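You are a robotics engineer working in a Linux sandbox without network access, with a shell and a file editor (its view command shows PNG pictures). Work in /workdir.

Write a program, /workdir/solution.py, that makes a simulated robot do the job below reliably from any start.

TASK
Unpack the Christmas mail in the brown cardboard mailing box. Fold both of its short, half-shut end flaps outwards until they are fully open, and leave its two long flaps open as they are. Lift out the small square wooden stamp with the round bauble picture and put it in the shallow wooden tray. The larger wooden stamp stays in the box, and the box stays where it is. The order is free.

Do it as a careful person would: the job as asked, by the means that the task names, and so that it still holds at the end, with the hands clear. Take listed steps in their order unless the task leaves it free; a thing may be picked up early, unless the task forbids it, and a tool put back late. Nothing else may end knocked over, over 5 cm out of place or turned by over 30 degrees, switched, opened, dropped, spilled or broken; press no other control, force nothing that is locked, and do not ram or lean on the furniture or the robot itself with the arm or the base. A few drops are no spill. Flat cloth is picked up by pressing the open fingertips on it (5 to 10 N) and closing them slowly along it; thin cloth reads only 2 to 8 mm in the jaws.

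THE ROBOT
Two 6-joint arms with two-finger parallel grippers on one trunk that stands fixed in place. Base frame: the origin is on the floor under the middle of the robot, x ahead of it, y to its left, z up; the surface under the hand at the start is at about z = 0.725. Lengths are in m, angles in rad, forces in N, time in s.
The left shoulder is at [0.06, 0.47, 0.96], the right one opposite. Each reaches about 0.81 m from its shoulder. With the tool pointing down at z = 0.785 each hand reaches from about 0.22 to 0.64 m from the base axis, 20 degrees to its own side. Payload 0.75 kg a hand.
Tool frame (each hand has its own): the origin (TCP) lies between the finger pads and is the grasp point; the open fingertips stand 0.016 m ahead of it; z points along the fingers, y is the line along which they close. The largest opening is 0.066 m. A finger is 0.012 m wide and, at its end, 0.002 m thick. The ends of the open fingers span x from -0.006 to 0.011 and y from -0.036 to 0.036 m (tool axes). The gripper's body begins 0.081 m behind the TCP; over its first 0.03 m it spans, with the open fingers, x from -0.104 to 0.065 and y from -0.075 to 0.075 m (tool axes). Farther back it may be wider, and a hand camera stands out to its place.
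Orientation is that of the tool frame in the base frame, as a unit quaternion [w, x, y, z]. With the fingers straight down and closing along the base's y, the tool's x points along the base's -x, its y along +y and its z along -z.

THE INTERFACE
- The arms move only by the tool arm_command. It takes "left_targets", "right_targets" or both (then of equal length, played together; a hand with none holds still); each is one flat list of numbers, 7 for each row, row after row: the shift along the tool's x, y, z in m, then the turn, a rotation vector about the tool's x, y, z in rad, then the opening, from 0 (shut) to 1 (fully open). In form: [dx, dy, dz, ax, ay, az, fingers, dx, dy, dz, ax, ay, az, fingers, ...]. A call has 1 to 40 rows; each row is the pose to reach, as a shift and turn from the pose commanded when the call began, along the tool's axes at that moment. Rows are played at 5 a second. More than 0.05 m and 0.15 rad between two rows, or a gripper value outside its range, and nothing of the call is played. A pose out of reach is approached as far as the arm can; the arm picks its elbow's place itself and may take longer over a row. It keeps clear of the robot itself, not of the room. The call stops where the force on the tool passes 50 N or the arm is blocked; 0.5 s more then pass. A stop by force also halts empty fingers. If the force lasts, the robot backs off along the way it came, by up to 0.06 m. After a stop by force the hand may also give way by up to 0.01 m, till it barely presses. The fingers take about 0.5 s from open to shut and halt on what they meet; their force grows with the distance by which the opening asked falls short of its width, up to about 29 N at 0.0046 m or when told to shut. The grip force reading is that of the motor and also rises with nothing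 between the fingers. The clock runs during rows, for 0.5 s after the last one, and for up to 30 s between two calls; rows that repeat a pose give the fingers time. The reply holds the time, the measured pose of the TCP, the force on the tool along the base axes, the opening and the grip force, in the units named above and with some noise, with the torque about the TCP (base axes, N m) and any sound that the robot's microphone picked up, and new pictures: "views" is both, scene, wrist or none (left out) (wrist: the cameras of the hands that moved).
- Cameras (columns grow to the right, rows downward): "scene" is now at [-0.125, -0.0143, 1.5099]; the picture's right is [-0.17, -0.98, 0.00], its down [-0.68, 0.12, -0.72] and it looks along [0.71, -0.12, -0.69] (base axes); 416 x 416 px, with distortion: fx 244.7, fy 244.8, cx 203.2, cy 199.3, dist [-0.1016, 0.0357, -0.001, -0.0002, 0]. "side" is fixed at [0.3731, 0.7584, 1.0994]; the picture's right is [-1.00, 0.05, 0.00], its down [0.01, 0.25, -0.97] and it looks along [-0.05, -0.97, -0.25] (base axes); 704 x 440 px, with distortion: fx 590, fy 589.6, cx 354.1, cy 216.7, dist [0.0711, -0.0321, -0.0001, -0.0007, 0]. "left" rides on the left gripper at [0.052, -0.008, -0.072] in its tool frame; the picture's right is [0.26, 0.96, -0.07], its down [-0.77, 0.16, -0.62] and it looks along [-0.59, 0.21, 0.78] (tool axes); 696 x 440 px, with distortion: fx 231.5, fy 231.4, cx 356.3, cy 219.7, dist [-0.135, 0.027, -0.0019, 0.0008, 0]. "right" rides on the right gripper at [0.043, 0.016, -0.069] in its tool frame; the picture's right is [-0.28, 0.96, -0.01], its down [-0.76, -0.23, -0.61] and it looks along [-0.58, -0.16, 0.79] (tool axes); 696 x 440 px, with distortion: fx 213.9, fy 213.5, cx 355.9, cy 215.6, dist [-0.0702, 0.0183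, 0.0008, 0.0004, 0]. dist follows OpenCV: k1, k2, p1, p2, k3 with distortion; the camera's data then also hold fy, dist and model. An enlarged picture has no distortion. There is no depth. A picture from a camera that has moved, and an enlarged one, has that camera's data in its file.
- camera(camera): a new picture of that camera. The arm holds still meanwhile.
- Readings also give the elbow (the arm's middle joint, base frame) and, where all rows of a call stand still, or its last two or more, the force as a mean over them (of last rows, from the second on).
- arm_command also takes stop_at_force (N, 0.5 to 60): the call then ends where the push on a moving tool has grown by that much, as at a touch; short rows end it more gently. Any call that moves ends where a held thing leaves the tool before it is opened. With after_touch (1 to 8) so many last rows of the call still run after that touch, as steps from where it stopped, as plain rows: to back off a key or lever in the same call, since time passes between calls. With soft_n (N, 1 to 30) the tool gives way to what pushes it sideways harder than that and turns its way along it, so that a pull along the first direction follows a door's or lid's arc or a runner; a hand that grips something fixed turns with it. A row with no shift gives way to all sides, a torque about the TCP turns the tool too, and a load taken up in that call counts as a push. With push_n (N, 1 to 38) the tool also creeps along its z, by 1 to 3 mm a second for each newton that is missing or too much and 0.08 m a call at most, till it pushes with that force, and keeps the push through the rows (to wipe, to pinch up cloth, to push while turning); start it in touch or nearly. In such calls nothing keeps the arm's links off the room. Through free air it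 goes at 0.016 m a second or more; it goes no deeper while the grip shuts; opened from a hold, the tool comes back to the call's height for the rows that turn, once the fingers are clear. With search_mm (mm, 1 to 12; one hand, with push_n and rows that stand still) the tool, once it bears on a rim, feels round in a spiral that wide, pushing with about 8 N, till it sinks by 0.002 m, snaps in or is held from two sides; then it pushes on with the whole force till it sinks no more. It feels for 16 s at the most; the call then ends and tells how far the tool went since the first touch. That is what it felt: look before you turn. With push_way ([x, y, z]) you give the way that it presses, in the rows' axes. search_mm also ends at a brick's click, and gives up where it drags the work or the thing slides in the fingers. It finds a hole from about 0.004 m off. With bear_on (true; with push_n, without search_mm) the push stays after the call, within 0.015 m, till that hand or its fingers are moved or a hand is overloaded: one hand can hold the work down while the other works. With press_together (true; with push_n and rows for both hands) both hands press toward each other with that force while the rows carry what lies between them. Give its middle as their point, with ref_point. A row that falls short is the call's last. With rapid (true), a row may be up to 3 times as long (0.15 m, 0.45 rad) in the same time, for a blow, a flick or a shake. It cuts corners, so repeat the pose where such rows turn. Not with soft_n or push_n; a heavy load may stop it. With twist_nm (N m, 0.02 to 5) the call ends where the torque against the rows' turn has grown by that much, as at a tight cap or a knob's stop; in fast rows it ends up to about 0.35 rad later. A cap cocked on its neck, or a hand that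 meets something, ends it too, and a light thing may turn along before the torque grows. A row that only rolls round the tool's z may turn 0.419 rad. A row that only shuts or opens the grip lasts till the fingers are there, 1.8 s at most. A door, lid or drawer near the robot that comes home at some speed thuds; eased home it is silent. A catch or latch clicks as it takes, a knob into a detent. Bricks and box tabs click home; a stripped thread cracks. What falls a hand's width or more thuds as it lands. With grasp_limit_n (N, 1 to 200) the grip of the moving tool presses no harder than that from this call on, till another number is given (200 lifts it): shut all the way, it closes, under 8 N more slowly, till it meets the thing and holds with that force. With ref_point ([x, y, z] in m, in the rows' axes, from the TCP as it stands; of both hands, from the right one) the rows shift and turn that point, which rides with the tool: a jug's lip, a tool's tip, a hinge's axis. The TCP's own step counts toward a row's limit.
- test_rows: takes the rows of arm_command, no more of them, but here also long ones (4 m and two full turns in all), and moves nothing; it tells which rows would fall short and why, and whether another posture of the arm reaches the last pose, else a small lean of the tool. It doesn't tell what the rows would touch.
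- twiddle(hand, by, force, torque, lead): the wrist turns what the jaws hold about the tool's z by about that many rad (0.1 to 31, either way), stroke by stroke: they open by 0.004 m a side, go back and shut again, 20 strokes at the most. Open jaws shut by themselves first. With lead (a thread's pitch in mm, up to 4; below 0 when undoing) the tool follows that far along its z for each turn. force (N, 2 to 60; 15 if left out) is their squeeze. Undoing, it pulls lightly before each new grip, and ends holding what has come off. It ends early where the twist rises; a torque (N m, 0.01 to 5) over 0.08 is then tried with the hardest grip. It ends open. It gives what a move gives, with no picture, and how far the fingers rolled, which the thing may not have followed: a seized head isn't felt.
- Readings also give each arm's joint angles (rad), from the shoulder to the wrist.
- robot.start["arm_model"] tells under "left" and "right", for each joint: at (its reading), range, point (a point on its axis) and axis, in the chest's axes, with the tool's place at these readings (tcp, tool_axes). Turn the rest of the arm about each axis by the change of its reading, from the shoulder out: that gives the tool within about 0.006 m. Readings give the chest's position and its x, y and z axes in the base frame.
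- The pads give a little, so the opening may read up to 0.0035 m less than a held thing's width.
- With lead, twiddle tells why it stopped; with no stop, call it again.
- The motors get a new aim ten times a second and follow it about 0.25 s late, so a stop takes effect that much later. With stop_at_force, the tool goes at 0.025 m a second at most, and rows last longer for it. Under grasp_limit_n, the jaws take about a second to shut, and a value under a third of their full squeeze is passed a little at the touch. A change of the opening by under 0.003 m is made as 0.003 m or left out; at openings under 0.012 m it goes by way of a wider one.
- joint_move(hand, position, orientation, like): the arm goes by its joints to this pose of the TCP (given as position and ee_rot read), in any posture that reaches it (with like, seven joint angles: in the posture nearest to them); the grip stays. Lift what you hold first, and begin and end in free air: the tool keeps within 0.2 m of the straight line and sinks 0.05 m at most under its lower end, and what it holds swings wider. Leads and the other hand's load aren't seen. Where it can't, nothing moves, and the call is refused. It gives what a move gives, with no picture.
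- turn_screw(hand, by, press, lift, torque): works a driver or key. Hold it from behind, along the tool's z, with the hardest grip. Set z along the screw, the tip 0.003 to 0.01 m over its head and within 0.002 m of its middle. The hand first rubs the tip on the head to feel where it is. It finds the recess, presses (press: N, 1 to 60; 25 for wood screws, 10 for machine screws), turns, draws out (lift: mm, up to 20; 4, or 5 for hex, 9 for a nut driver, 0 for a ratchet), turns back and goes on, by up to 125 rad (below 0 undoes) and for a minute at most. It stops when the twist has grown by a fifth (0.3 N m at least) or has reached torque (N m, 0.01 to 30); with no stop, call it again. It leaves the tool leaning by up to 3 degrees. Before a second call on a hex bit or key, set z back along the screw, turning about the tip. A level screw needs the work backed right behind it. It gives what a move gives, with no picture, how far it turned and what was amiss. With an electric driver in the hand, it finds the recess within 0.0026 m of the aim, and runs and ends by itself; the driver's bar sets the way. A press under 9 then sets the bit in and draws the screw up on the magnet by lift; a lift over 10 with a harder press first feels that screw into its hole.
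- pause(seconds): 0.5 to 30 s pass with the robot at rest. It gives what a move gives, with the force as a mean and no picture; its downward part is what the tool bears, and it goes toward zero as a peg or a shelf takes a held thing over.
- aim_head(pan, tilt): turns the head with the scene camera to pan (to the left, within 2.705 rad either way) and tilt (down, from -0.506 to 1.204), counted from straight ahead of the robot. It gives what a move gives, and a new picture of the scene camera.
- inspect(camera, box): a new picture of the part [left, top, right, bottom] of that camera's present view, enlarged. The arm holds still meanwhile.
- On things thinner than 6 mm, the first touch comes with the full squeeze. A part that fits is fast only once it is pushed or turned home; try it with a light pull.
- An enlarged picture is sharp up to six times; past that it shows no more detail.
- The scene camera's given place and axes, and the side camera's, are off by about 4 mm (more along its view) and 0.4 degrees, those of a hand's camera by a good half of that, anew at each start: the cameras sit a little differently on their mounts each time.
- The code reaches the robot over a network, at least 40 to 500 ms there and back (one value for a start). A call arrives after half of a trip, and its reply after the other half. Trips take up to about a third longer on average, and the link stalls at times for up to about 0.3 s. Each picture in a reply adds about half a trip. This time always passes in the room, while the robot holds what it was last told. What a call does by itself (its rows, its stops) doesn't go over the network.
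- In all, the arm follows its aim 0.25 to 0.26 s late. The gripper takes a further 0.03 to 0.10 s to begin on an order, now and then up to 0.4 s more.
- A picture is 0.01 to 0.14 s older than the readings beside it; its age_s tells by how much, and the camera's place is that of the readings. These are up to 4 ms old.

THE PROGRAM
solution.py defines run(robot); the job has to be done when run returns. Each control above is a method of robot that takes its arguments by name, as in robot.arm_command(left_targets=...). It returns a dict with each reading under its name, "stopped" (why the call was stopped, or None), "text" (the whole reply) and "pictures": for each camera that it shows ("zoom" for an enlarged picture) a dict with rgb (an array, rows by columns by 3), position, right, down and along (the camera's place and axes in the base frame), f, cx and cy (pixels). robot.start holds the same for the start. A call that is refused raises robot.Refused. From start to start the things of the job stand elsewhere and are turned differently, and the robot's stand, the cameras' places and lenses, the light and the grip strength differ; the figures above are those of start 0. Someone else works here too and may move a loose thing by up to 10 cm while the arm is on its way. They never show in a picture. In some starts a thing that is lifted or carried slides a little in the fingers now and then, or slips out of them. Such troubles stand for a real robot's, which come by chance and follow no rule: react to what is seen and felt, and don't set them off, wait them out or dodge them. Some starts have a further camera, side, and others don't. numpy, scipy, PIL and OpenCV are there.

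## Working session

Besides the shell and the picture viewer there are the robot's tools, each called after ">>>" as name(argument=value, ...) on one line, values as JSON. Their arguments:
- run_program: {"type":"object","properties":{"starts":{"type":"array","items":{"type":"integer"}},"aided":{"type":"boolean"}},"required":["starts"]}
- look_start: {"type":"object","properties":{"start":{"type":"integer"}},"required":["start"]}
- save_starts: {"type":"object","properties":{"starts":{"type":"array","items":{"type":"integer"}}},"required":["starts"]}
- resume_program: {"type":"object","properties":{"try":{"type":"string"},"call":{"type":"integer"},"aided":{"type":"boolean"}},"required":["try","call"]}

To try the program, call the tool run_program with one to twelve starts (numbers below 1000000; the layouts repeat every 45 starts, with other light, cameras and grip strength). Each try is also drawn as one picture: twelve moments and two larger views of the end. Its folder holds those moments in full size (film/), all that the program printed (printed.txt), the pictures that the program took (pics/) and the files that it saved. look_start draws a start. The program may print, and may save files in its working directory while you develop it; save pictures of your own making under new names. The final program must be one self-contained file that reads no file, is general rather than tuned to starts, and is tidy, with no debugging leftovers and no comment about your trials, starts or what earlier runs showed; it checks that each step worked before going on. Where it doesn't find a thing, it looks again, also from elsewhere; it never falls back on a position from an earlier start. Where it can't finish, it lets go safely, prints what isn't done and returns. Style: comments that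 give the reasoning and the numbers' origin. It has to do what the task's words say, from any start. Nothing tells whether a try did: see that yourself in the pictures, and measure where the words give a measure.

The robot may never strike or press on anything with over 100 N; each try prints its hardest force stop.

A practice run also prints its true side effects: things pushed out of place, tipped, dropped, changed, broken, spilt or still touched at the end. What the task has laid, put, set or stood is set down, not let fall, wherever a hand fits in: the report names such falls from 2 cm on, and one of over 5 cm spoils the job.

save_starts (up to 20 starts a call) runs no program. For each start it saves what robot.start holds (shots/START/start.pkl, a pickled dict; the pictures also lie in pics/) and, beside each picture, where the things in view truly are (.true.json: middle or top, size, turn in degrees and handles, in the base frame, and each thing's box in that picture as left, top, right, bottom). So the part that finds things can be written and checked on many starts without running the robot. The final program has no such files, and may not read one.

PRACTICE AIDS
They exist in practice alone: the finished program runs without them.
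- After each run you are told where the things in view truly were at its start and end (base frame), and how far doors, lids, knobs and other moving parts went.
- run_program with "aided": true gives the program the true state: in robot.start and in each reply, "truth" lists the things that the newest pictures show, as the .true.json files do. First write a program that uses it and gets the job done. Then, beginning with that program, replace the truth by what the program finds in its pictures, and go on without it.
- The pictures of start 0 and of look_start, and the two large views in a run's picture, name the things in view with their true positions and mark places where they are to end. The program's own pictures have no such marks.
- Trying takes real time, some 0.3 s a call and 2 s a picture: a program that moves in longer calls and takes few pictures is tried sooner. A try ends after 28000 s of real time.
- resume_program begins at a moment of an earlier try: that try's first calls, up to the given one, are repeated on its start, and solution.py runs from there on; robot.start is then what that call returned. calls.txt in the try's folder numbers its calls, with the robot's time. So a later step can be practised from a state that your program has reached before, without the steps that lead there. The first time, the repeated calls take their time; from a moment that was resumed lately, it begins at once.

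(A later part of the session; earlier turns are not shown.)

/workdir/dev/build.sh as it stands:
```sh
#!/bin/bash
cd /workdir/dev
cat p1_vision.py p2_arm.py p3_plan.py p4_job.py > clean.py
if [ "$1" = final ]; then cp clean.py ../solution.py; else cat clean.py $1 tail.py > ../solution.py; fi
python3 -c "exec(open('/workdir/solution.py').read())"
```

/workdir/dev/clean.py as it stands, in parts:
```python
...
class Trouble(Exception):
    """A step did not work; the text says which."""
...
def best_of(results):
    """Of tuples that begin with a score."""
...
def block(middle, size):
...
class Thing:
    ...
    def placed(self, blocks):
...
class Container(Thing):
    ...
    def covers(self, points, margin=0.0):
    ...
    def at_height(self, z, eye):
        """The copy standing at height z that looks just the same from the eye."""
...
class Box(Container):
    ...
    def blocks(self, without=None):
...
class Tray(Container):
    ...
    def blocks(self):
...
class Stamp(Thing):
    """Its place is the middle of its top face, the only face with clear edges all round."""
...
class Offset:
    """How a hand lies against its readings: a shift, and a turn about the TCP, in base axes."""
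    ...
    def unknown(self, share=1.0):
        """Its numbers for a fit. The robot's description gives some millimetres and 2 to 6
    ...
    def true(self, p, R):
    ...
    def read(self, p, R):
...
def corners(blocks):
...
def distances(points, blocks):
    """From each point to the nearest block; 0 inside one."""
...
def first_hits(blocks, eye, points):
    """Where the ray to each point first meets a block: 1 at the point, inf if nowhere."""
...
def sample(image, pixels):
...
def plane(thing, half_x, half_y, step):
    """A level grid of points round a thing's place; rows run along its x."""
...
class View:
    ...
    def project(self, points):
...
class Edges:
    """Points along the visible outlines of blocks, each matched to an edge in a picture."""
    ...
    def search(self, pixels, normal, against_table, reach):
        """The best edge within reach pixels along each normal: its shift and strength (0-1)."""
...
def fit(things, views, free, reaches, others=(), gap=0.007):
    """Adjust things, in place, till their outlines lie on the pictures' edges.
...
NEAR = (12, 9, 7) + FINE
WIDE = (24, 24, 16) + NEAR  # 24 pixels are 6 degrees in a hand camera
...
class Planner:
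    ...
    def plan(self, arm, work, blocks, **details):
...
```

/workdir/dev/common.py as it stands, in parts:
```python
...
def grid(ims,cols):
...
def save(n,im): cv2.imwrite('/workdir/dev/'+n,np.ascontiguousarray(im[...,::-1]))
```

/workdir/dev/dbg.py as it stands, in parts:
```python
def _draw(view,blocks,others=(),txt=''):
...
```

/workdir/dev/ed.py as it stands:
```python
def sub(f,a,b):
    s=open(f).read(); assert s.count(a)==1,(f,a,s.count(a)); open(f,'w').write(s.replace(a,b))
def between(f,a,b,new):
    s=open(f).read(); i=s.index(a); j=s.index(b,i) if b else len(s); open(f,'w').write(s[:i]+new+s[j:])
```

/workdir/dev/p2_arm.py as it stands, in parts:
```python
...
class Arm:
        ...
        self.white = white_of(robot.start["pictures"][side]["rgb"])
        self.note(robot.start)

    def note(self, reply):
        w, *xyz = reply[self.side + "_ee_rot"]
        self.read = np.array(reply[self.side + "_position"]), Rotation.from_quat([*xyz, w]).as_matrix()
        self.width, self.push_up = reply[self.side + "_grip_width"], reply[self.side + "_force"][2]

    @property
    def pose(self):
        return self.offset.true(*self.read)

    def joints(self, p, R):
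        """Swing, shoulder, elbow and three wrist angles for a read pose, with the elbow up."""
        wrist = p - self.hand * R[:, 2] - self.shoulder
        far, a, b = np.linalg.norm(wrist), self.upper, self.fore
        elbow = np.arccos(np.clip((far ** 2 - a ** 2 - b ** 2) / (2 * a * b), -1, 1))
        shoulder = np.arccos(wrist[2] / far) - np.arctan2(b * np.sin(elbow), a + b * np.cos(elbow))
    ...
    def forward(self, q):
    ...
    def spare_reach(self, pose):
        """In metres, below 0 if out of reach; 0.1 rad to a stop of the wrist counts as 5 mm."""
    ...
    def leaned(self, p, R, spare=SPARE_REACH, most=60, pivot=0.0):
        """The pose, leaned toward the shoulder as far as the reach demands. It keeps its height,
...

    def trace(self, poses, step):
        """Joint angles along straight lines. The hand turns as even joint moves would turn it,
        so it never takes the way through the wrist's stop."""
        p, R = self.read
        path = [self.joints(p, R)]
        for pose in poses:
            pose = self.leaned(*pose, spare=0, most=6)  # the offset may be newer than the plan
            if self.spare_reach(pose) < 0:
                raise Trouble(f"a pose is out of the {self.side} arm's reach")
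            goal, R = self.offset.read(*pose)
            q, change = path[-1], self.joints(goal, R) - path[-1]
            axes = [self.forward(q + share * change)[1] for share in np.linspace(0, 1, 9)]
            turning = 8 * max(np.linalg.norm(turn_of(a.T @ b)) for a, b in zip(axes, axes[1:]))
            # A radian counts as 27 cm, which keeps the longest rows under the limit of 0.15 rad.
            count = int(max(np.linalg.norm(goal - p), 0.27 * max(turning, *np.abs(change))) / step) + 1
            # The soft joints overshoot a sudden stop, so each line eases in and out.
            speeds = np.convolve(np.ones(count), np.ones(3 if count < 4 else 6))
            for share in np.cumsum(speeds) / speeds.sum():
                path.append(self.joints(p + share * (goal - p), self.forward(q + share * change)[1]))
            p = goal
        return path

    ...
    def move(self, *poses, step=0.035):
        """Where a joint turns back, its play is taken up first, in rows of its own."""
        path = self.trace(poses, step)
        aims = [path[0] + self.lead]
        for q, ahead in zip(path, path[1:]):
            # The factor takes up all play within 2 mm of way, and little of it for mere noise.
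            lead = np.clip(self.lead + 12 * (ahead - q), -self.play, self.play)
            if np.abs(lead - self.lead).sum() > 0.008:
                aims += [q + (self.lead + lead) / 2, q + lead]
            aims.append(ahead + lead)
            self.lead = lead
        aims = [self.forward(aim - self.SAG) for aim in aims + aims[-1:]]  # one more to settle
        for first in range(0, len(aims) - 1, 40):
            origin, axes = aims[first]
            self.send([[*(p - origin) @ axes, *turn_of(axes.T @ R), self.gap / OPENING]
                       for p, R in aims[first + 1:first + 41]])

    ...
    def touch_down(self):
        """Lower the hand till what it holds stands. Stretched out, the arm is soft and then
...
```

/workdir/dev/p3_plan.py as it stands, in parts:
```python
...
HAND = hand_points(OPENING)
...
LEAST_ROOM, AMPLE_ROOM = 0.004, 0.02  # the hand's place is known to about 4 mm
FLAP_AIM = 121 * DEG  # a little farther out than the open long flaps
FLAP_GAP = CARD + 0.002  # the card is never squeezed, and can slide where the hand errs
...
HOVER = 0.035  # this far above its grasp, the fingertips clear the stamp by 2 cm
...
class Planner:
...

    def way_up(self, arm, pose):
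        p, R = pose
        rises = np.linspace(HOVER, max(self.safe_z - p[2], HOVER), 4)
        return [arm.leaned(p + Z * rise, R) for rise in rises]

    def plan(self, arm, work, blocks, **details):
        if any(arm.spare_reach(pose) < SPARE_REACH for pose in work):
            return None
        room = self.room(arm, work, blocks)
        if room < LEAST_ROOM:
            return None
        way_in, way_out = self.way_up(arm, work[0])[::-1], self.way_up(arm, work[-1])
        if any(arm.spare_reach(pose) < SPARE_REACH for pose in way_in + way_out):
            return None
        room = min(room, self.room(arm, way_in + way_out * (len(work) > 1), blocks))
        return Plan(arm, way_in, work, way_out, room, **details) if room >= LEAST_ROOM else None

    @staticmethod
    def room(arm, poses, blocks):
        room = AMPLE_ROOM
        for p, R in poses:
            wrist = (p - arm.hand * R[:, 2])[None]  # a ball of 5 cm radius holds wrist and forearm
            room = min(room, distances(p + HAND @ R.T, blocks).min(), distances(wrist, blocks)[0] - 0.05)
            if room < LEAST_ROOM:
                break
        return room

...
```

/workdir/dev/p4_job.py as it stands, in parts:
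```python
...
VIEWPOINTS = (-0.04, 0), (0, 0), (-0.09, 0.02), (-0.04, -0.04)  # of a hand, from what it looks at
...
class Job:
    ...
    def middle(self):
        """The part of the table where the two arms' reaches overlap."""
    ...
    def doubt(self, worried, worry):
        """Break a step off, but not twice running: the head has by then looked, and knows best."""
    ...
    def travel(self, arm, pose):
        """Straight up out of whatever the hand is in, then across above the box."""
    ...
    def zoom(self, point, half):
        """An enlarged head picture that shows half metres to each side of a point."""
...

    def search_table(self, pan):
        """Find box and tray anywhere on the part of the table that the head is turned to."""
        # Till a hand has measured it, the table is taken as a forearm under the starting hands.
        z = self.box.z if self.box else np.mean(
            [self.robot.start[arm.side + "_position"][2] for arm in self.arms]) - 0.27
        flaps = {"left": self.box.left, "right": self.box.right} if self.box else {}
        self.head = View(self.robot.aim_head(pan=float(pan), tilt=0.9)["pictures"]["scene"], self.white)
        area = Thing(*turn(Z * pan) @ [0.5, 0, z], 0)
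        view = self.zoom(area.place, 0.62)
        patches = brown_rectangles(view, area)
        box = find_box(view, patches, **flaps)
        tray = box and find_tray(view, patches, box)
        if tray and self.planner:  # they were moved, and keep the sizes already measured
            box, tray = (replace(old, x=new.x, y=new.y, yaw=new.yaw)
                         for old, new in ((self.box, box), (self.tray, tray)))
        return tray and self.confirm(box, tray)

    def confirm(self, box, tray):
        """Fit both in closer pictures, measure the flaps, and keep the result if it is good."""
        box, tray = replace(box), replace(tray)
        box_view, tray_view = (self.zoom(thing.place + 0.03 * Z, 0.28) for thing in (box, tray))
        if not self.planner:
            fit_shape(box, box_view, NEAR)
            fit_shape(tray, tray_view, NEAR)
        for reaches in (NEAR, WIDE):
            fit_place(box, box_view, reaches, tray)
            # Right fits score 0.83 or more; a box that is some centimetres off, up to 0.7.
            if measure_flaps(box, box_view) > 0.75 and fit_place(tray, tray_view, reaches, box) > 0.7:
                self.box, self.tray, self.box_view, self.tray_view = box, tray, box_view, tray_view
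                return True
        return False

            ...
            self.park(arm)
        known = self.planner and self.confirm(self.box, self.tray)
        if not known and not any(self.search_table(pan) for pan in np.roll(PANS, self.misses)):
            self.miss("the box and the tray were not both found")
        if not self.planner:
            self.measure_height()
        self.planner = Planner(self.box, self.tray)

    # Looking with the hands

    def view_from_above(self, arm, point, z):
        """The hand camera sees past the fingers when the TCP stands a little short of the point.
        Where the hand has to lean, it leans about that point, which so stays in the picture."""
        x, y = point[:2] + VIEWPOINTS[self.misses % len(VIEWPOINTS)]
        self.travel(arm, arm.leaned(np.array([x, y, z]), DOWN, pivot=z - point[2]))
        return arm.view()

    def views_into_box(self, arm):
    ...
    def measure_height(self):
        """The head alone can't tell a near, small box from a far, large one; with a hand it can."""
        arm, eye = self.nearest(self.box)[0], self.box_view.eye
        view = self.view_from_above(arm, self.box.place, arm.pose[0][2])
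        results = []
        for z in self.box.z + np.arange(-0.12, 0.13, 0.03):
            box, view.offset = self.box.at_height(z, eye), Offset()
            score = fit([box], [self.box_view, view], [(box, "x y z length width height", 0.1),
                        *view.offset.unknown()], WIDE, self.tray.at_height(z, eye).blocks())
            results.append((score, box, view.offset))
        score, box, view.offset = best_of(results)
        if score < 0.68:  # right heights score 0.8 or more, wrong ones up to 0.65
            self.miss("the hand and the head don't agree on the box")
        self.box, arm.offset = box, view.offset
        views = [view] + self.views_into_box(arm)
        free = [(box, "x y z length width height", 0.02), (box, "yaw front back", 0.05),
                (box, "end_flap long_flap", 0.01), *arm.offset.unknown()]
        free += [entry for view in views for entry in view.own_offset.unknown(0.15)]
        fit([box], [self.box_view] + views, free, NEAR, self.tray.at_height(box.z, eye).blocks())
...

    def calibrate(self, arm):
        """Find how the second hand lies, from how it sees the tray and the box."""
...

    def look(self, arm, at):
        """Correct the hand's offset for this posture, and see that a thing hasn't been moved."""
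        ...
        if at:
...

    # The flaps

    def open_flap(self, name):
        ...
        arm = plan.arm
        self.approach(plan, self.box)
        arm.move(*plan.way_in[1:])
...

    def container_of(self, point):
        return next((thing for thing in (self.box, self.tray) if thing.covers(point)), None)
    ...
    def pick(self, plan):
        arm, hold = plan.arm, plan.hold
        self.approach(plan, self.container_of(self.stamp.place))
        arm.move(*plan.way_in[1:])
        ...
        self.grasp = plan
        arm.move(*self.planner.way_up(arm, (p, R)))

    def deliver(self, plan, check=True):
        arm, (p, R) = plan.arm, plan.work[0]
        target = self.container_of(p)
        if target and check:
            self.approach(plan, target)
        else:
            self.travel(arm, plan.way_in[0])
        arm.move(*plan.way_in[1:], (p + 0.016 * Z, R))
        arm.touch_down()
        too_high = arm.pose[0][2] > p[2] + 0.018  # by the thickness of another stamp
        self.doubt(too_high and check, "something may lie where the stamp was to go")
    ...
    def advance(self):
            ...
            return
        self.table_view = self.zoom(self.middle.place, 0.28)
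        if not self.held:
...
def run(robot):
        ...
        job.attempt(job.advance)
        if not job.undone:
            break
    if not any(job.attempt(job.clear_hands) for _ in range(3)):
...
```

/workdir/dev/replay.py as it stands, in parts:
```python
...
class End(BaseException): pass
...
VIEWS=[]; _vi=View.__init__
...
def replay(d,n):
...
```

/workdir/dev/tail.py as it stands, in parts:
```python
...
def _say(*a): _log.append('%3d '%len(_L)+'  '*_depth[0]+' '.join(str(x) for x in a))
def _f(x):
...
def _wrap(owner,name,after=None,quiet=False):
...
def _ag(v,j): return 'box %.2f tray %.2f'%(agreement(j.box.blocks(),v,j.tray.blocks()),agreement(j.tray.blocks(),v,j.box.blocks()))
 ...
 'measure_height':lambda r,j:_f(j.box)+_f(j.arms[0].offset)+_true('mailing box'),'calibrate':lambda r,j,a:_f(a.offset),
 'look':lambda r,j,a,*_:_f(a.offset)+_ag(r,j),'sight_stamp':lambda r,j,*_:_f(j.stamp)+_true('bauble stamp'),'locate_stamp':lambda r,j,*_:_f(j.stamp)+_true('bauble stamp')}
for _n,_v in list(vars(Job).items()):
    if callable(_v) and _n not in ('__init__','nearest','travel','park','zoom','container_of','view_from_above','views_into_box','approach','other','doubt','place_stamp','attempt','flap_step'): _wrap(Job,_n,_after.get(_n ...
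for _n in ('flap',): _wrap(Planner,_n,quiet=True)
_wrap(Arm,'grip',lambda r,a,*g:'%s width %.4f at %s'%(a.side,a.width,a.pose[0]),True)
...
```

View /workdir/runs/018_start215/film.png

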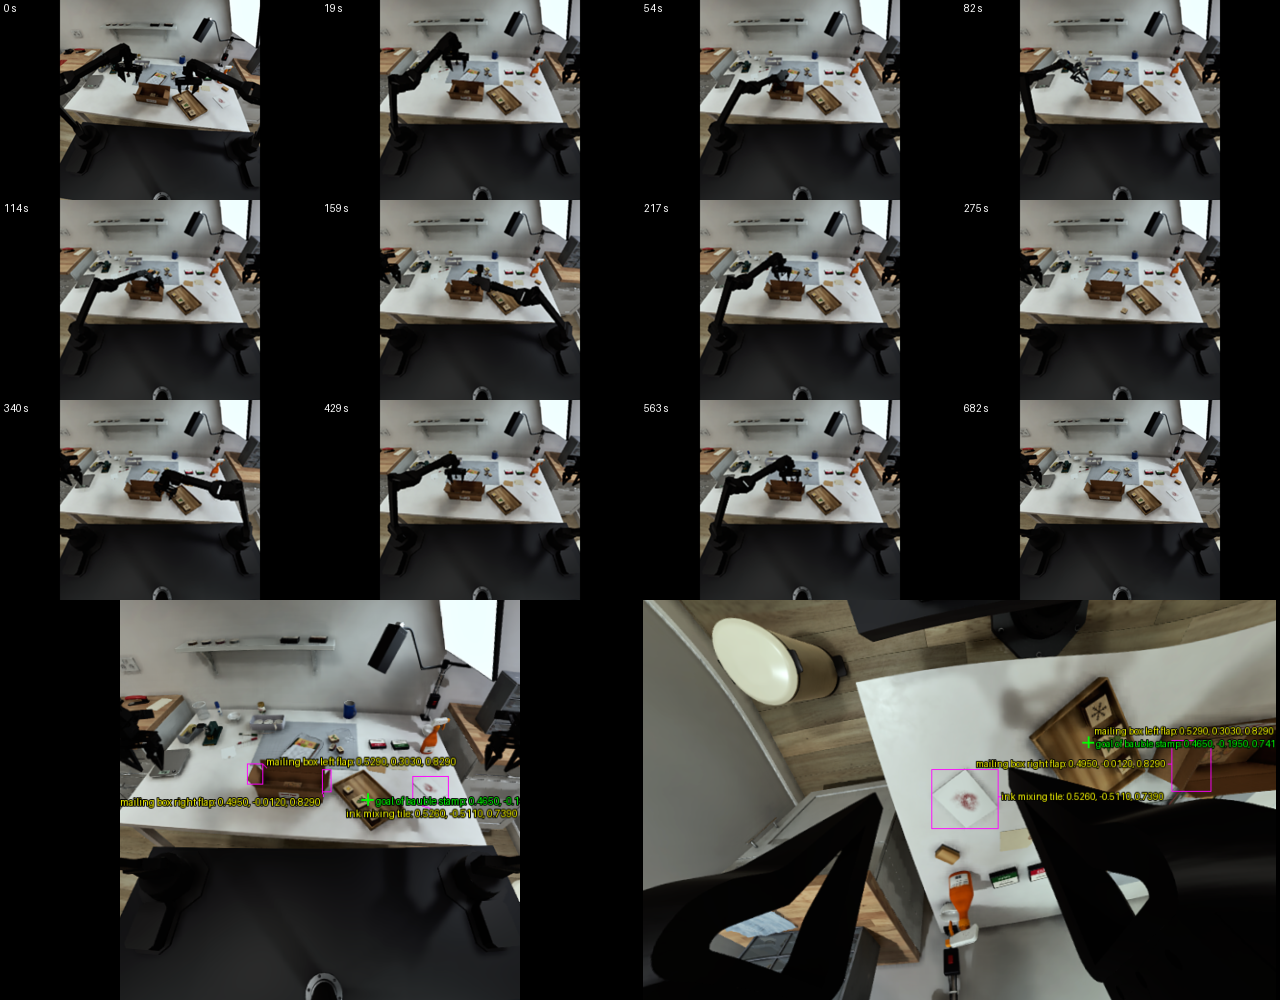

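```bash
cd /workdir/dev && cat > e2.py <<'E'
from replay import *
from replay import _draw
j=replay('018_start212',9)
view=VIEWS[-1]; eye=j.box_view.eye; ims=[]
for z in (0.77,0.82):
    box, view.offset = j.box.at_height(z, eye), Offset()
    s=fit([box],[j.box_view,view],[(box,"x y z length width height",0.1),*view.offset.unknown()],WIDE,j.tray.at_height(z,eye).blocks())
    print(s,box,view.offset)
    ims.append(cv2.resize(_draw(view,box.blocks())[0:260,150:560],None,fx=2.4,fy=2.4))
save('v.png',grid(ims,1))
E
python3 e2.py; for d in ../runs/018*; do grep -A12 -m1 "> measure_height" $d/log.txt | grep "< fit" | awk '{printf "%s@%s ", $4,$7}'; echo; done; for d in ../runs/01[78]*; do echo $(grep "< look" $d/log.txt | tail -2 | grep -o "off(.*tray ....") ; done
```

```text
Broke off: the hand and the head don't agree on the box
0.5706700907776 Box(x=0.561329260157561, y=0.10475960309777813, z=0.7719685555536292, yaw=0.07685395521447545, length=0.36170031974440403, width=0.13716928945168183, height=0.0778588490556789, left=0.5122185540575406, right=0.5335285091222318, front=2.007128639793479, back=1.7453292519943295, end_flap=0.43, long_flap=0.47) Offset(x=0.006945601628278286, y=-0.00434311332643194, z=0.007626191940649815, ax=0.08200525189677109, ay=-0.04080669924083458, az=-0.0724332345630476)
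0.6409323031245807 Box(x=0.5199899371990961, y=0.09852027301411904, z=0.8156047669849861, yaw=0.07685395521447545, length=0.3402551242572574, width=0.12933942481902205, height=0.07280778457571777, left=0.5122185540575406, right=0.5335285091222318, front=2.007128639793479, back=1.7453292519943295, end_flap=0.43, long_flap=0.47) Offset(x=0.010858685249934032, y=0.01056213834345907, z=0.02226395410916918, ax=0.009557637470304083, ay=0.038870325035249384, az=-0.08041875483485138)
0.153@0.633 0.142@0.629 0.181@0.725 0.573@0.771 0.570@0.772 0.644@0.815 0.642@0.816 0.559@0.834 0.193@0.858 
0.898@0.718 0.897@0.718 0.897@0.719 0.899@0.719 0.513@0.719 0.485@0.779 0.482@0.780 0.090@0.828 0.127@0.852 
0.188@0.667 0.298@0.704 0.524@0.726 0.529@0.726 0.876@0.793 0.875@0.794 0.875@0.794 0.459@0.845 0.201@0.877 
0.574@0.691 0.645@0.731 0.648@0.731 0.644@0.732 0.899@0.753 0.458@0.796 0.462@0.795 0.107@0.837 0.223@0.907 
0.242@0.603 0.182@0.602 0.678@0.642 0.904@0.738 0.904@0.738 0.903@0.739 0.526@0.753 0.523@0.754 0.078@0.843 
0.629@0.634 0.629@0.634 0.629@0.634 0.930@0.734 0.932@0.734 0.540@0.742 0.544@0.743 0.088@0.782 0.267@0.863 
0.590@0.774 0.586@0.775 0.584@0.775 0.776@0.815 0.777@0.818 0.491@0.850 0.214@0.892 0.219@0.933 0.211@0.945 
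0.889@0.694 0.881@0.695 0.274@0.718 0.436@0.763 0.440@0.767 0.113@0.807 0.124@0.852 0.138@0.860 0.382@0.907 
0.623@0.636 0.623@0.637 0.623@0.637 0.926@0.722 0.925@0.722 0.926@0.722 0.470@0.791 0.463@0.793 0.138@0.852 
0.185@0.699 0.653@0.744 0.882@0.807 0.588@0.782 0.887@0.808 0.543@0.841 0.547@0.842 0.258@0.867 0.218@0.901 
0.578@0.725 0.914@0.746 0.913@0.746 0.913@0.747 0.913@0.747 0.534@0.794 0.298@0.837 0.191@0.853 0.178@0.882 
0.240@0.559 0.238@0.596 0.876@0.706 0.877@0.706 0.880@0.706 0.880@0.707 0.555@0.734 0.555@0.777 0.552@0.777 
off(-7 2 4|2.3 1.5 0.7)box 0.98 tray 0.84 off(-4 4 -2|3.4 1.3 -0.2)box 0.89 tray 0.59
off(4 -3 7|-2.4 -4.2 7.2)box 0.93 tray 0.63 off(4 5 6|-6.2 -1.6 8.5)box 0.85 tray 0.90
off(-1 5 3|0.5 -0.7 4.4)box 0.92 tray 0.89 off(2 6 3|-0.8 0.5 4.5)box 0.00 tray 0.98
off(-8 6 5|-1.3 -1.0 5.9)box 0.83 tray 0.74 off(-4 -3 6|-1.4 -2.0 5.8)box 0.00 tray 1.00
off(-2 9 3|-3.5 -5.6 2.4)box 0.82 tray 0.00 off(-1 8 -5|-6.1 -1.1 2.7)box 0.86 tray 0.95
off(0 11 -7|1.5 -2.1 1.1)box 0.99 tray 0.85 off(2 5 -7|0.2 -3.0 1.0)box 0.90 tray 0.98
off(5 1 5|-2.2 -1.0 3.0)box 0.89 tray 0.85 off(1 -3 4|-0.8 -0.4 3.0)box 0.85 tray 0.91
off(-9 4 7|2.6 -0.9 -2.6)box 0.92 tray 0.79 off(-8 -0 5|2.4 -2.5 -2.6)box 0.88 tray 1.00
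off(2 -3 -6|-2.8 -5.1 1.2)box 0.93 tray 0.78 off(5 -0 -5|-6.1 -3.3 2.7)box 0.84 tray 0.97
off(1 -5 7|0.9 4.7 -0.1)box 0.86 tray 0.76 off(1 1 0|2.9 2.9 -1.3)box 0.94 tray 0.98
off(5 -11 -3|-0.2 2.4 -0.4)box 0.91 tray 0.82 off(0 -8 -4|1.1 2.1 -1.1)box 0.78 tray 0.90

off(-5 1 -2|0.6 -5.1 4.7)box 0.95 tray 0.87 off(3 -1 -3|-3.1 -4.2 4.8)box 0.82 tray 0.95
off(-2 -7 9|0.7 -1.7 -2.4)box 0.76 tray 0.82 off(-5 -9 11|0.0 -2.6 -2.9)box 0.93 tray 0.96
off(3 3 1|-2.6 -2.1 -0.7)box 0.87 tray 0.86 off(-1 0 -3|-2.9 -1.5 0.6)box 0.90 tray 0.94
off(9 2 7|-2.7 0.0 2.2)box 0.96 tray 0.94 off(9 1 7|-2.7 -0.1 2.2)box 0.93 tray 0.93
off(4 5 3|-3.2 -1.5 0.7)box 0.94 tray 0.74 off(-2 -1 3|-2.9 -0.1 2.0)box 0.90 tray 0.95
off(-6 18 8|-0.1 -5.4 5.2)box 0.98 tray 0.85 off(-5 16 10|-3.1 -5.2 5.7)box 0.00 tray 0.65
off(-3 -4 -1|-0.5 0.3 -1.9)box 0.82 tray 0.36 off(-5 -4 2|-0.6 0.1 -1.9)box 0.00 tray 0.97
off(-11 -1 5|1.7 0.1 5.6)box 0.99 tray 0.82 off(-12 -7 -4|2.1 -1.0 4.5)box 0.96 tray 0.61
off(2 6 1|-2.1 0.9 3.1)box 0.65 tray 0.53 off(-1 10 3|0.4 2.4 2.9)box 0.00 tray 0.92
off(-3 13 10|2.7 -1.1 3.9)box 0.86 tray 0.95 off(3 6 7|1.1 -3.8 3.6)box 0.53 tray 0.98
off(11 0 8|-4.0 -2.1 1.9)box 0.95 tray 0.84 off(9 -4 3|-4.5 -0.4 2.6)box 0.00 tray 1.00
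off(-5 7 6|2.2 -1.7 0.2)box 0.99 tray 0.90 off(-4 11 6|0.9 -2.7 -0.3)box 0.85 tray 0.97
```

View /workdir/dev/v.png

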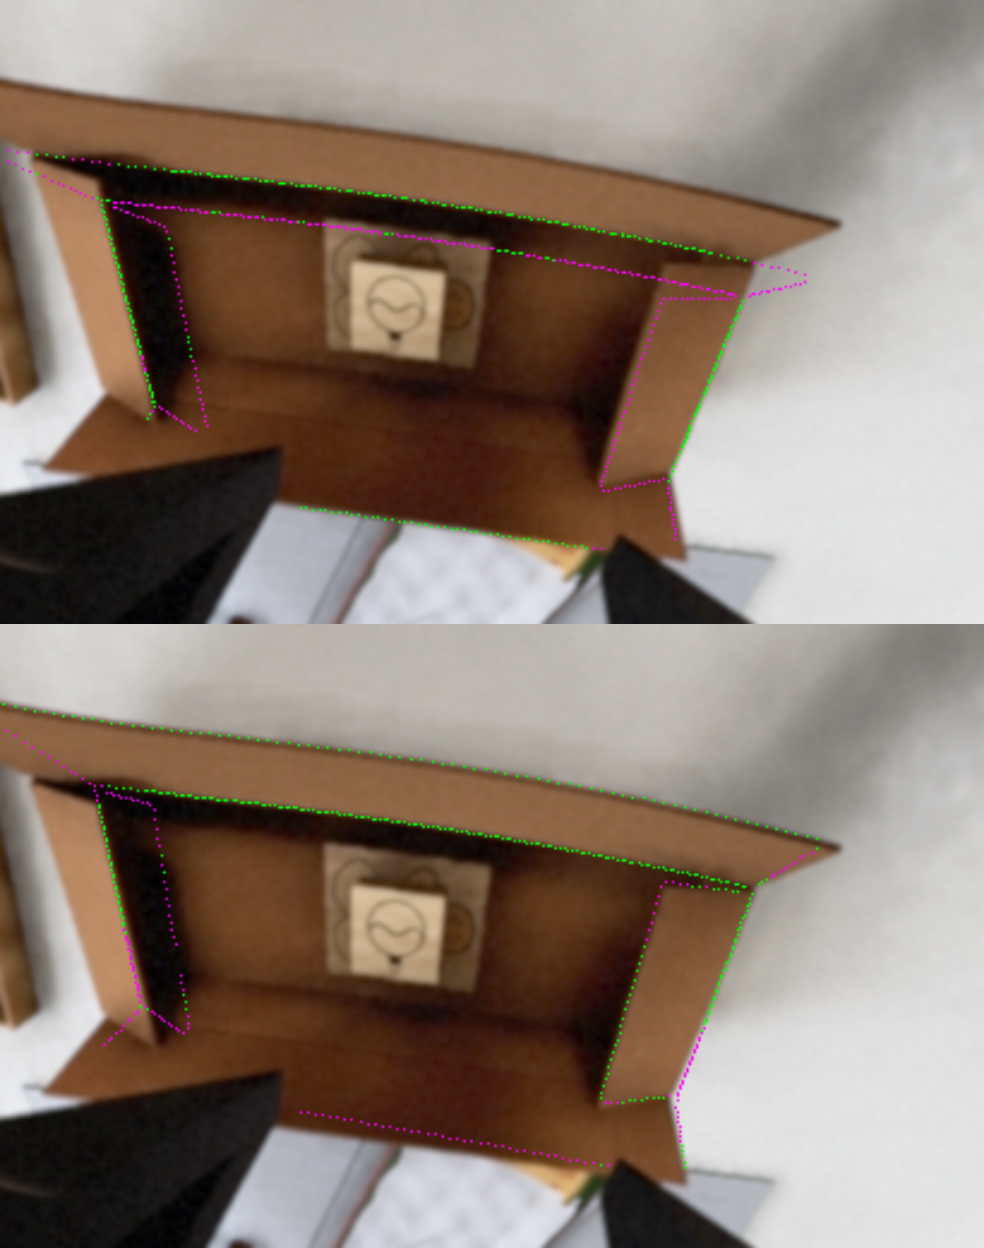

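```bash
cd /workdir/dev && cat > e3.py <<'E'
import glob,re,numpy as np
A=[];B=[];C=[]
for d in sorted(glob.glob('/workdir/runs/01[4-8]*')):
    L=open(d+'/log.txt').read().split('\n')
    g=lambda l:np.array([float(x) for x in re.search(r'off\(([^|]*)\|',l).group(1).split()])
    c=[g(l) for l in L if '< calibrate' in l]; k=[g(l) for l in L if '< look' in l]
    dl=[l for l in L if '> deliver' in l]
    if c and dl and 'plan(right' in dl[-1]: A.append(k[-1]-c[0]); B.append(k[-1]-k[-2]); C.append(k[-2]-c[0])
for M in (A,B,C): M=np.array(M); print(len(M),M.mean(0).round(1),M.std(0).round(1),np.abs(M).max(0))
E
python3 e3.py
cat > e4.py <<'E'
from replay import *
import io,contextlib
rng=np.random.default_rng(int(sys.argv[1]))
for d in sorted(glob.glob('/workdir/runs/018*'))[int(sys.argv[1])::2]:
    Job.measure_height=lambda s:(s.view_from_above(s.arms[0],s.box.place,1.1),(_ for _ in ()).throw(End()))
    j=replay(d.split('/')[-1],9)
    view=VIEWS[-1]; eye=j.box_view.eye; out=[]; t=time.time()
    for z,ax in itertools.product(j.box.z+np.arange(-4,5)*0.03,(-0.07,0,0.07)):
        box, view.offset = j.box.at_height(z, eye), Offset(ax=ax)
        s=fit([box],[j.box_view,view],[(box,"x y z length width height",0.1),*view.offset.unknown()],WIDE,j.tray.at_height(z,eye).blocks())
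        out.append((s,box.z))
    out.sort(reverse=True)
    print(d[-3:],'%.0fs'%(time.time()-t),' '.join('%.2f@%.3f'%o for o in out[:14]),flush=True)
E
export OMP_NUM_THREADS=1 OPENBLAS_NUM_THREADS=1; python3 e4.py 0 > o1.txt & python3 e4.py 1 > o2.txt; wait; cat o1.txt o2.txt
```

```text
34 [ 0.3 -0.6 -1.4] [2.2 2.3 2.3] [5. 4. 8.]
34 [ 0.4 -0.5 -1. ] [3.3 4.9 3.4] [8. 9. 9.]
34 [-0.1 -0.1 -0.4] [3.1 3.7 3. ] [7. 9. 7.]
212 8s 0.86@0.819 0.86@0.818 0.64@0.815 0.64@0.816 0.64@0.815 0.57@0.771 0.57@0.771 0.57@0.772 0.57@0.772 0.57@0.772 0.56@0.834 0.55@0.821 0.44@0.849 0.41@0.879
214 8s 0.88@0.794 0.88@0.793 0.88@0.793 0.87@0.794 0.87@0.794 0.55@0.783 0.55@0.783 0.53@0.724 0.53@0.726 0.53@0.726 0.52@0.726 0.49@0.844 0.49@0.844 0.46@0.845
216 7s 0.90@0.738 0.90@0.738 0.90@0.738 0.90@0.738 0.90@0.738 0.90@0.738 0.90@0.739 0.90@0.739 0.68@0.642 0.53@0.753 0.53@0.754 0.52@0.754 0.52@0.741 0.52@0.741
218 8s 0.78@0.818 0.78@0.815 0.78@0.815 0.77@0.818 0.63@0.773 0.59@0.774 0.59@0.774 0.59@0.774 0.59@0.775 0.59@0.775 0.59@0.775 0.59@0.774 0.58@0.775 0.56@0.822
220 7s 0.93@0.721 0.93@0.722 0.93@0.721 0.93@0.721 0.93@0.722 0.93@0.722 0.93@0.722 0.93@0.722 0.63@0.637 0.62@0.638 0.62@0.637 0.62@0.637 0.62@0.636 0.62@0.638
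222 7s 0.91@0.746 0.91@0.747 0.91@0.747 0.91@0.747 0.91@0.746 0.91@0.747 0.65@0.682 0.65@0.682 0.65@0.683 0.60@0.674 0.58@0.725 0.55@0.755 0.55@0.754 0.54@0.749
213 7s 0.90@0.719 0.90@0.719 0.90@0.719 0.90@0.718 0.90@0.718 0.90@0.719 0.90@0.718 0.90@0.718 0.90@0.719 0.90@0.718 0.67@0.593 0.56@0.726 0.51@0.721 0.51@0.720
215 7s 0.90@0.753 0.90@0.754 0.90@0.753 0.85@0.749 0.65@0.731 0.64@0.731 0.64@0.732 0.64@0.731 0.64@0.732 0.64@0.732 0.64@0.732 0.58@0.690 0.58@0.690 0.57@0.691
217 7s 0.93@0.734 0.93@0.733 0.93@0.733 0.93@0.733 0.93@0.734 0.93@0.733 0.93@0.734 0.63@0.634 0.63@0.634 0.63@0.635 0.63@0.634 0.63@0.634 0.63@0.633 0.59@0.730
219 7s 0.89@0.694 0.89@0.694 0.88@0.695 0.88@0.696 0.88@0.695 0.88@0.695 0.65@0.698 0.64@0.698 0.44@0.767 0.44@0.763 0.40@0.902 0.38@0.907 0.38@0.720 0.35@0.904
221 8s 0.89@0.808 0.88@0.808 0.88@0.807 0.88@0.807 0.66@0.745 0.66@0.745 0.65@0.745 0.65@0.746 0.65@0.744 0.62@0.820 0.59@0.848 0.59@0.782 0.59@0.782 0.58@0.779
223 7s 0.88@0.707 0.88@0.707 0.88@0.707 0.88@0.706 0.88@0.706 0.88@0.706 0.88@0.706 0.66@0.616 0.58@0.730 0.57@0.729 0.57@0.731 0.56@0.731 0.55@0.734 0.55@0.777
```

```bash
cd /workdir/dev && cat > /tmp/e.py <<'E'
from ed import *
# trace from a given start
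sub('p2_arm.py','''    def trace(self, poses, step):
        """Joint angles along straight lines. The hand turns as even joint moves would turn it,
        so it never takes the way through the wrist's stop."""
        p, R = self.read
''','''    def trace(self, start, poses, step):
        """Joint angles along straight lines. The hand turns as even joint moves would turn it,
        so it never takes the way through the wrist's stop."""
        p, R = self.offset.read(*start)
''')
sub('p2_arm.py','self.trace(poses, step)','self.trace(self.pose, poses, step)')
between('p3_plan.py','    def way_up(','    def plan(','''    def way_up(self, arm, pose, z=None):
        """Straight up, with a pose every 4 cm or so, since the hand may have to lean as it rises."""
        p, R = pose
        rise = max((z or self.safe_z) - p[2], HOVER)
        rises = np.linspace(rise, HOVER, max(round(rise / 0.04), 1))[::-1]
        return [arm.leaned(p + Z * rise, R) for rise in rises]

    def way_with(self, stamp, arm, goal, low):
        """From the grasp to just above the goal. Over known ground it is no higher than need be,
        since a stamp that slips from a small height neither tumbles nor rolls off the table."""
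        p, R = arm.pose
        body = stamp.placed([block(-Z * Stamp.THICK / 2, [stamp.side, stamp.side, Stamp.THICK])])
        points = np.vstack([HAND, (corners(body)[0] - p) @ R])
        lowest = max(p[2], goal[0][2]) + Stamp.THICK + AMPLE_ROOM if low else self.safe_z
        for z in [*np.arange(lowest, self.safe_z, 0.01), self.safe_z]:
            up, down = self.way_up(arm, (p, R), z), self.way_up(arm, goal, z)[::-1]
            across = [arm.offset.true(*arm.forward(q)) for q in arm.trace(up[-1], down[:1], 0.01)]
            if self.room(arm, across, self.blocks, points) > LEAST_ROOM + STRAY:
                break
        return up + down

''')
sub('p3_plan.py','''    def room(arm, poses, blocks):''','''    def room(arm, poses, blocks, points=HAND):''')
sub('p3_plan.py','''            room = min(room, distances(p + HAND @ R.T, blocks).min(), distances(wrist, blocks)[0] - 0.05)
''','''            room = min(room, distances(p + points @ R.T, blocks).min(),
                       distances(wrist, blocks)[0] - 0.05)
''')
sub('p3_plan.py','''FLAP_AIM = ''','''STRAY = 0.012  # on a long way, the soft arm leaves its line by up to this much
FLAP_AIM = ''')
between('p4_job.py','''        for z in self.box.z + np.arange(-0.12''','''            score = fit([box], [self.box_view, view]''','''        turns = [(0, 0), *itertools.product((-0.07, 0.07), (-0.05, 0.05))]  # 4 and 3 degrees
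        for z, (ax, az) in itertools.product(self.box.z + np.arange(-4, 5) * 0.03, turns):
            box, view.offset = self.box.at_height(z, eye), Offset(ax=ax, az=az)
''')
sub('p4_job.py','score < 0.68:  # right heights score 0.8 or more, wrong ones up to 0.65','score < 0.72:  # right heights score about 0.8 or more, wrong ones under 0.7')
between('p4_job.py','    def look(','    # The flaps','''    def look(self, arm):
        """Correct the hand's offset for this posture."""
        view, things, results = arm.view(), [self.box, self.tray], []
        for share, reaches in ((0.3, NEAR), (0.5, WIDE)):
            view.offset = replace(self.calibration[arm])
            results.append((fit(things, [view], view.offset.unknown(share), reaches), view.offset))
        arm.offset = best_of(results)[1]

    def approach(self, plan):
        if plan.arm not in self.calibration:
            self.calibrate(plan.arm)
        self.travel(plan.arm, plan.way_in[0])
        self.check_unmoved(self.box)
        self.look(plan.arm)
        if any(plan.arm.spare_reach(pose) < -0.005 for pose in plan.work):
            raise Trouble(f"the {plan.arm.side} hand lies otherwise than was planned for")

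''')
sub('p4_job.py','''    # Looking with the hands
''','''    def check_unmoved(self, thing):
        """Someone may move it while the arm is on its way; the head sees enough past the arm."""
        other = self.tray if thing is self.box else self.box
        score = agreement(thing.blocks(), self.close_up(thing), other.blocks())
        self.doubt(score < 0.6, f"the {type(thing).__name__.lower()} may have been moved")

    def bare_between(self, start, goal):
        """Whether a strip as wide as the fingers shows nothing but table, box and tray."""
        x, y, _ = (start + goal) / 2
        dx, dy, _ = goal - start
        strip = plane(Thing(x, y, self.box.z, np.arctan2(dy, dx)), np.hypot(dx, dy) / 2 + 0.005,
                      0.035, 0.005).reshape(-1, 3)
        view = self.table_view
        unknown = (np.isinf(first_hits(self.planner.blocks, view.eye, strip))
                   & (distances(strip, self.planner.blocks) > 0.015)  # their feet are in shade
                   & (sample(view.bare, view.project(strip)) < 0.5))
        return unknown.sum() < 16  # a thing of 2 by 2 cm

    # Looking with the hands
''')
sub('p4_job.py','''    def search_table(''','''    def close_up(self, thing):
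        return self.zoom(thing.place + 0.03 * Z, 0.28)

    def search_table(''')
sub('p4_job.py','(self.zoom(thing.place + 0.03 * Z, 0.28) for thing in (box, tray))','self.close_up(box), self.close_up(tray)')
sub('p4_job.py','self.zoom(self.middle.place, 0.28)','self.close_up(self.middle)')
sub('p4_job.py','self.approach(plan, self.box)','self.approach(plan)')
sub('p4_job.py','self.approach(plan, self.container_of(self.stamp.place))','self.approach(plan)')
between('p4_job.py','''        arm.move(*self.planner.way_up(arm, (p, R)))

    def deliver''','''        arm.touch_down()''','''
    def deliver(self, plan, check=True):
        arm, (p, R) = plan.arm, plan.work[0]
        arm.offset = self.calibration[arm]  # the mean over postures
        low = self.bare_between(arm.pose[0], p)
        arm.move(*self.planner.way_with(self.stamp, arm, (p, R), low))
        if check and self.tray.covers(p):
            self.check_unmoved(self.tray)
        arm.move((p + 0.016 * Z, R))
''')
between('p4_job.py','    def container_of','    @property\n    def sides','')
sub('tail.py',"'look':lambda r,j,a,*_:_f(a.offset)+_ag(r,j),","'look':lambda r,j,a,*_:_f(a.offset),")
sub('tail.py',"'zoom',","'zoom','close_up','miss',")
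sub('tail.py',"for _n in ('flap',): _wrap(Planner,_n,quiet=True)","""_wrap(Planner,'flap',quiet=True); _wrap(Planner,'way_with',lambda r,s,*a:'top %.3f above table, safe %.3f'%(max(p[2] for p,_ in r)-s.box.z,s.safe_z-s.box.z),True)
_cu=Job.check_unmoved
def _cu2(j,t):
    global agreement
    a=agreement
    def b(*x): r=a(*x); _say('UNMOVED',type(t).__name__,'%.2f'%r,len(Edges(x[0],x[1],3,x[2]).strength)); return r
    agreement=b
    try: _cu(j,t)
    finally: agreement=a
Job.check_unmoved=_cu2""")
E
python3 -c "import sys; sys.path.insert(0,'.'); exec(open('/tmp/e.py').read())" && ./build.sh && grep -n "way_up\|\.trace(" p*.py; cat x_drop.py
```

```text
p2_arm.py:107:        path = self.trace(self.pose, poses, step)
p3_plan.py:72:    def way_up(self, arm, pose, z=None):
p3_plan.py:87:            up, down = self.way_up(arm, (p, R), z), self.way_up(arm, goal, z)[::-1]
p3_plan.py:88:            across = [arm.offset.true(*arm.forward(q)) for q in arm.trace(up[-1], down[:1], 0.01)]
p3_plan.py:99:        way_in, way_out = self.way_up(arm, work[0])[::-1], self.way_up(arm, work[-1])
p4_job.py:56:            arm.move(*self.planner.way_up(arm, arm.pose))
p4_job.py:340:        arm.move(*self.planner.way_up(arm, arm.pose))


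# practice only: let the stamp fall on purpose, to try the recovery
_deliver=Job.deliver; _drops=[3]; _fails=[0]
def _drop(self,plan,check=True):
    if not _drops[0] or not check: return _deliver(self,plan,check)
    arm=plan.arm
    if _drops[0]==1 and not self.tray.covers(plan.work[0][0]): return _deliver(self,plan,check)
    _drops[0]-=1
    rng=np.random.default_rng(int(abs(self.box.x)*1e7)+_drops[0])
    p,R=arm.pose; d=plan.way_in[0][0]-p; d[2]=0
    if _drops[0]==2: d=turn(Z*rng.uniform(0,6.3))@X*rng.uniform(.01,.04)*[.5,1,0]-Z*rng.uniform(0,.06)
    elif self.box.covers(p): d=d*rng.uniform(.75,1)
    else: d=d*rng.uniform(.2,1)
    arm.move(arm.leaned(p+d,R))
    arm.grip(arm.width+0.006); arm.grip(0)
    raise Slip('practice drop')
Job.deliver=_drop
_attempt=Job.attempt
def _att(self,step):
    ok=_attempt(self,step); _fails[0]+=not ok
    if _fails[0]>2+3-_drops[0]: raise SystemError('GAVE UP')
    return ok
Job.attempt=_att
_run0=run
def run(robot):
    try: _run0(robot)
    except SystemError as e: print(e)
```

```bash
cd /workdir/dev && python3 - <<'E'
from ed import *
sub('p4_job.py','''        if not job.undone:
            break''','''        if not job.undone or job.misses > 2 * len(VIEWPOINTS):
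            break''')
E
./build.sh
```

```text
(no output)
```

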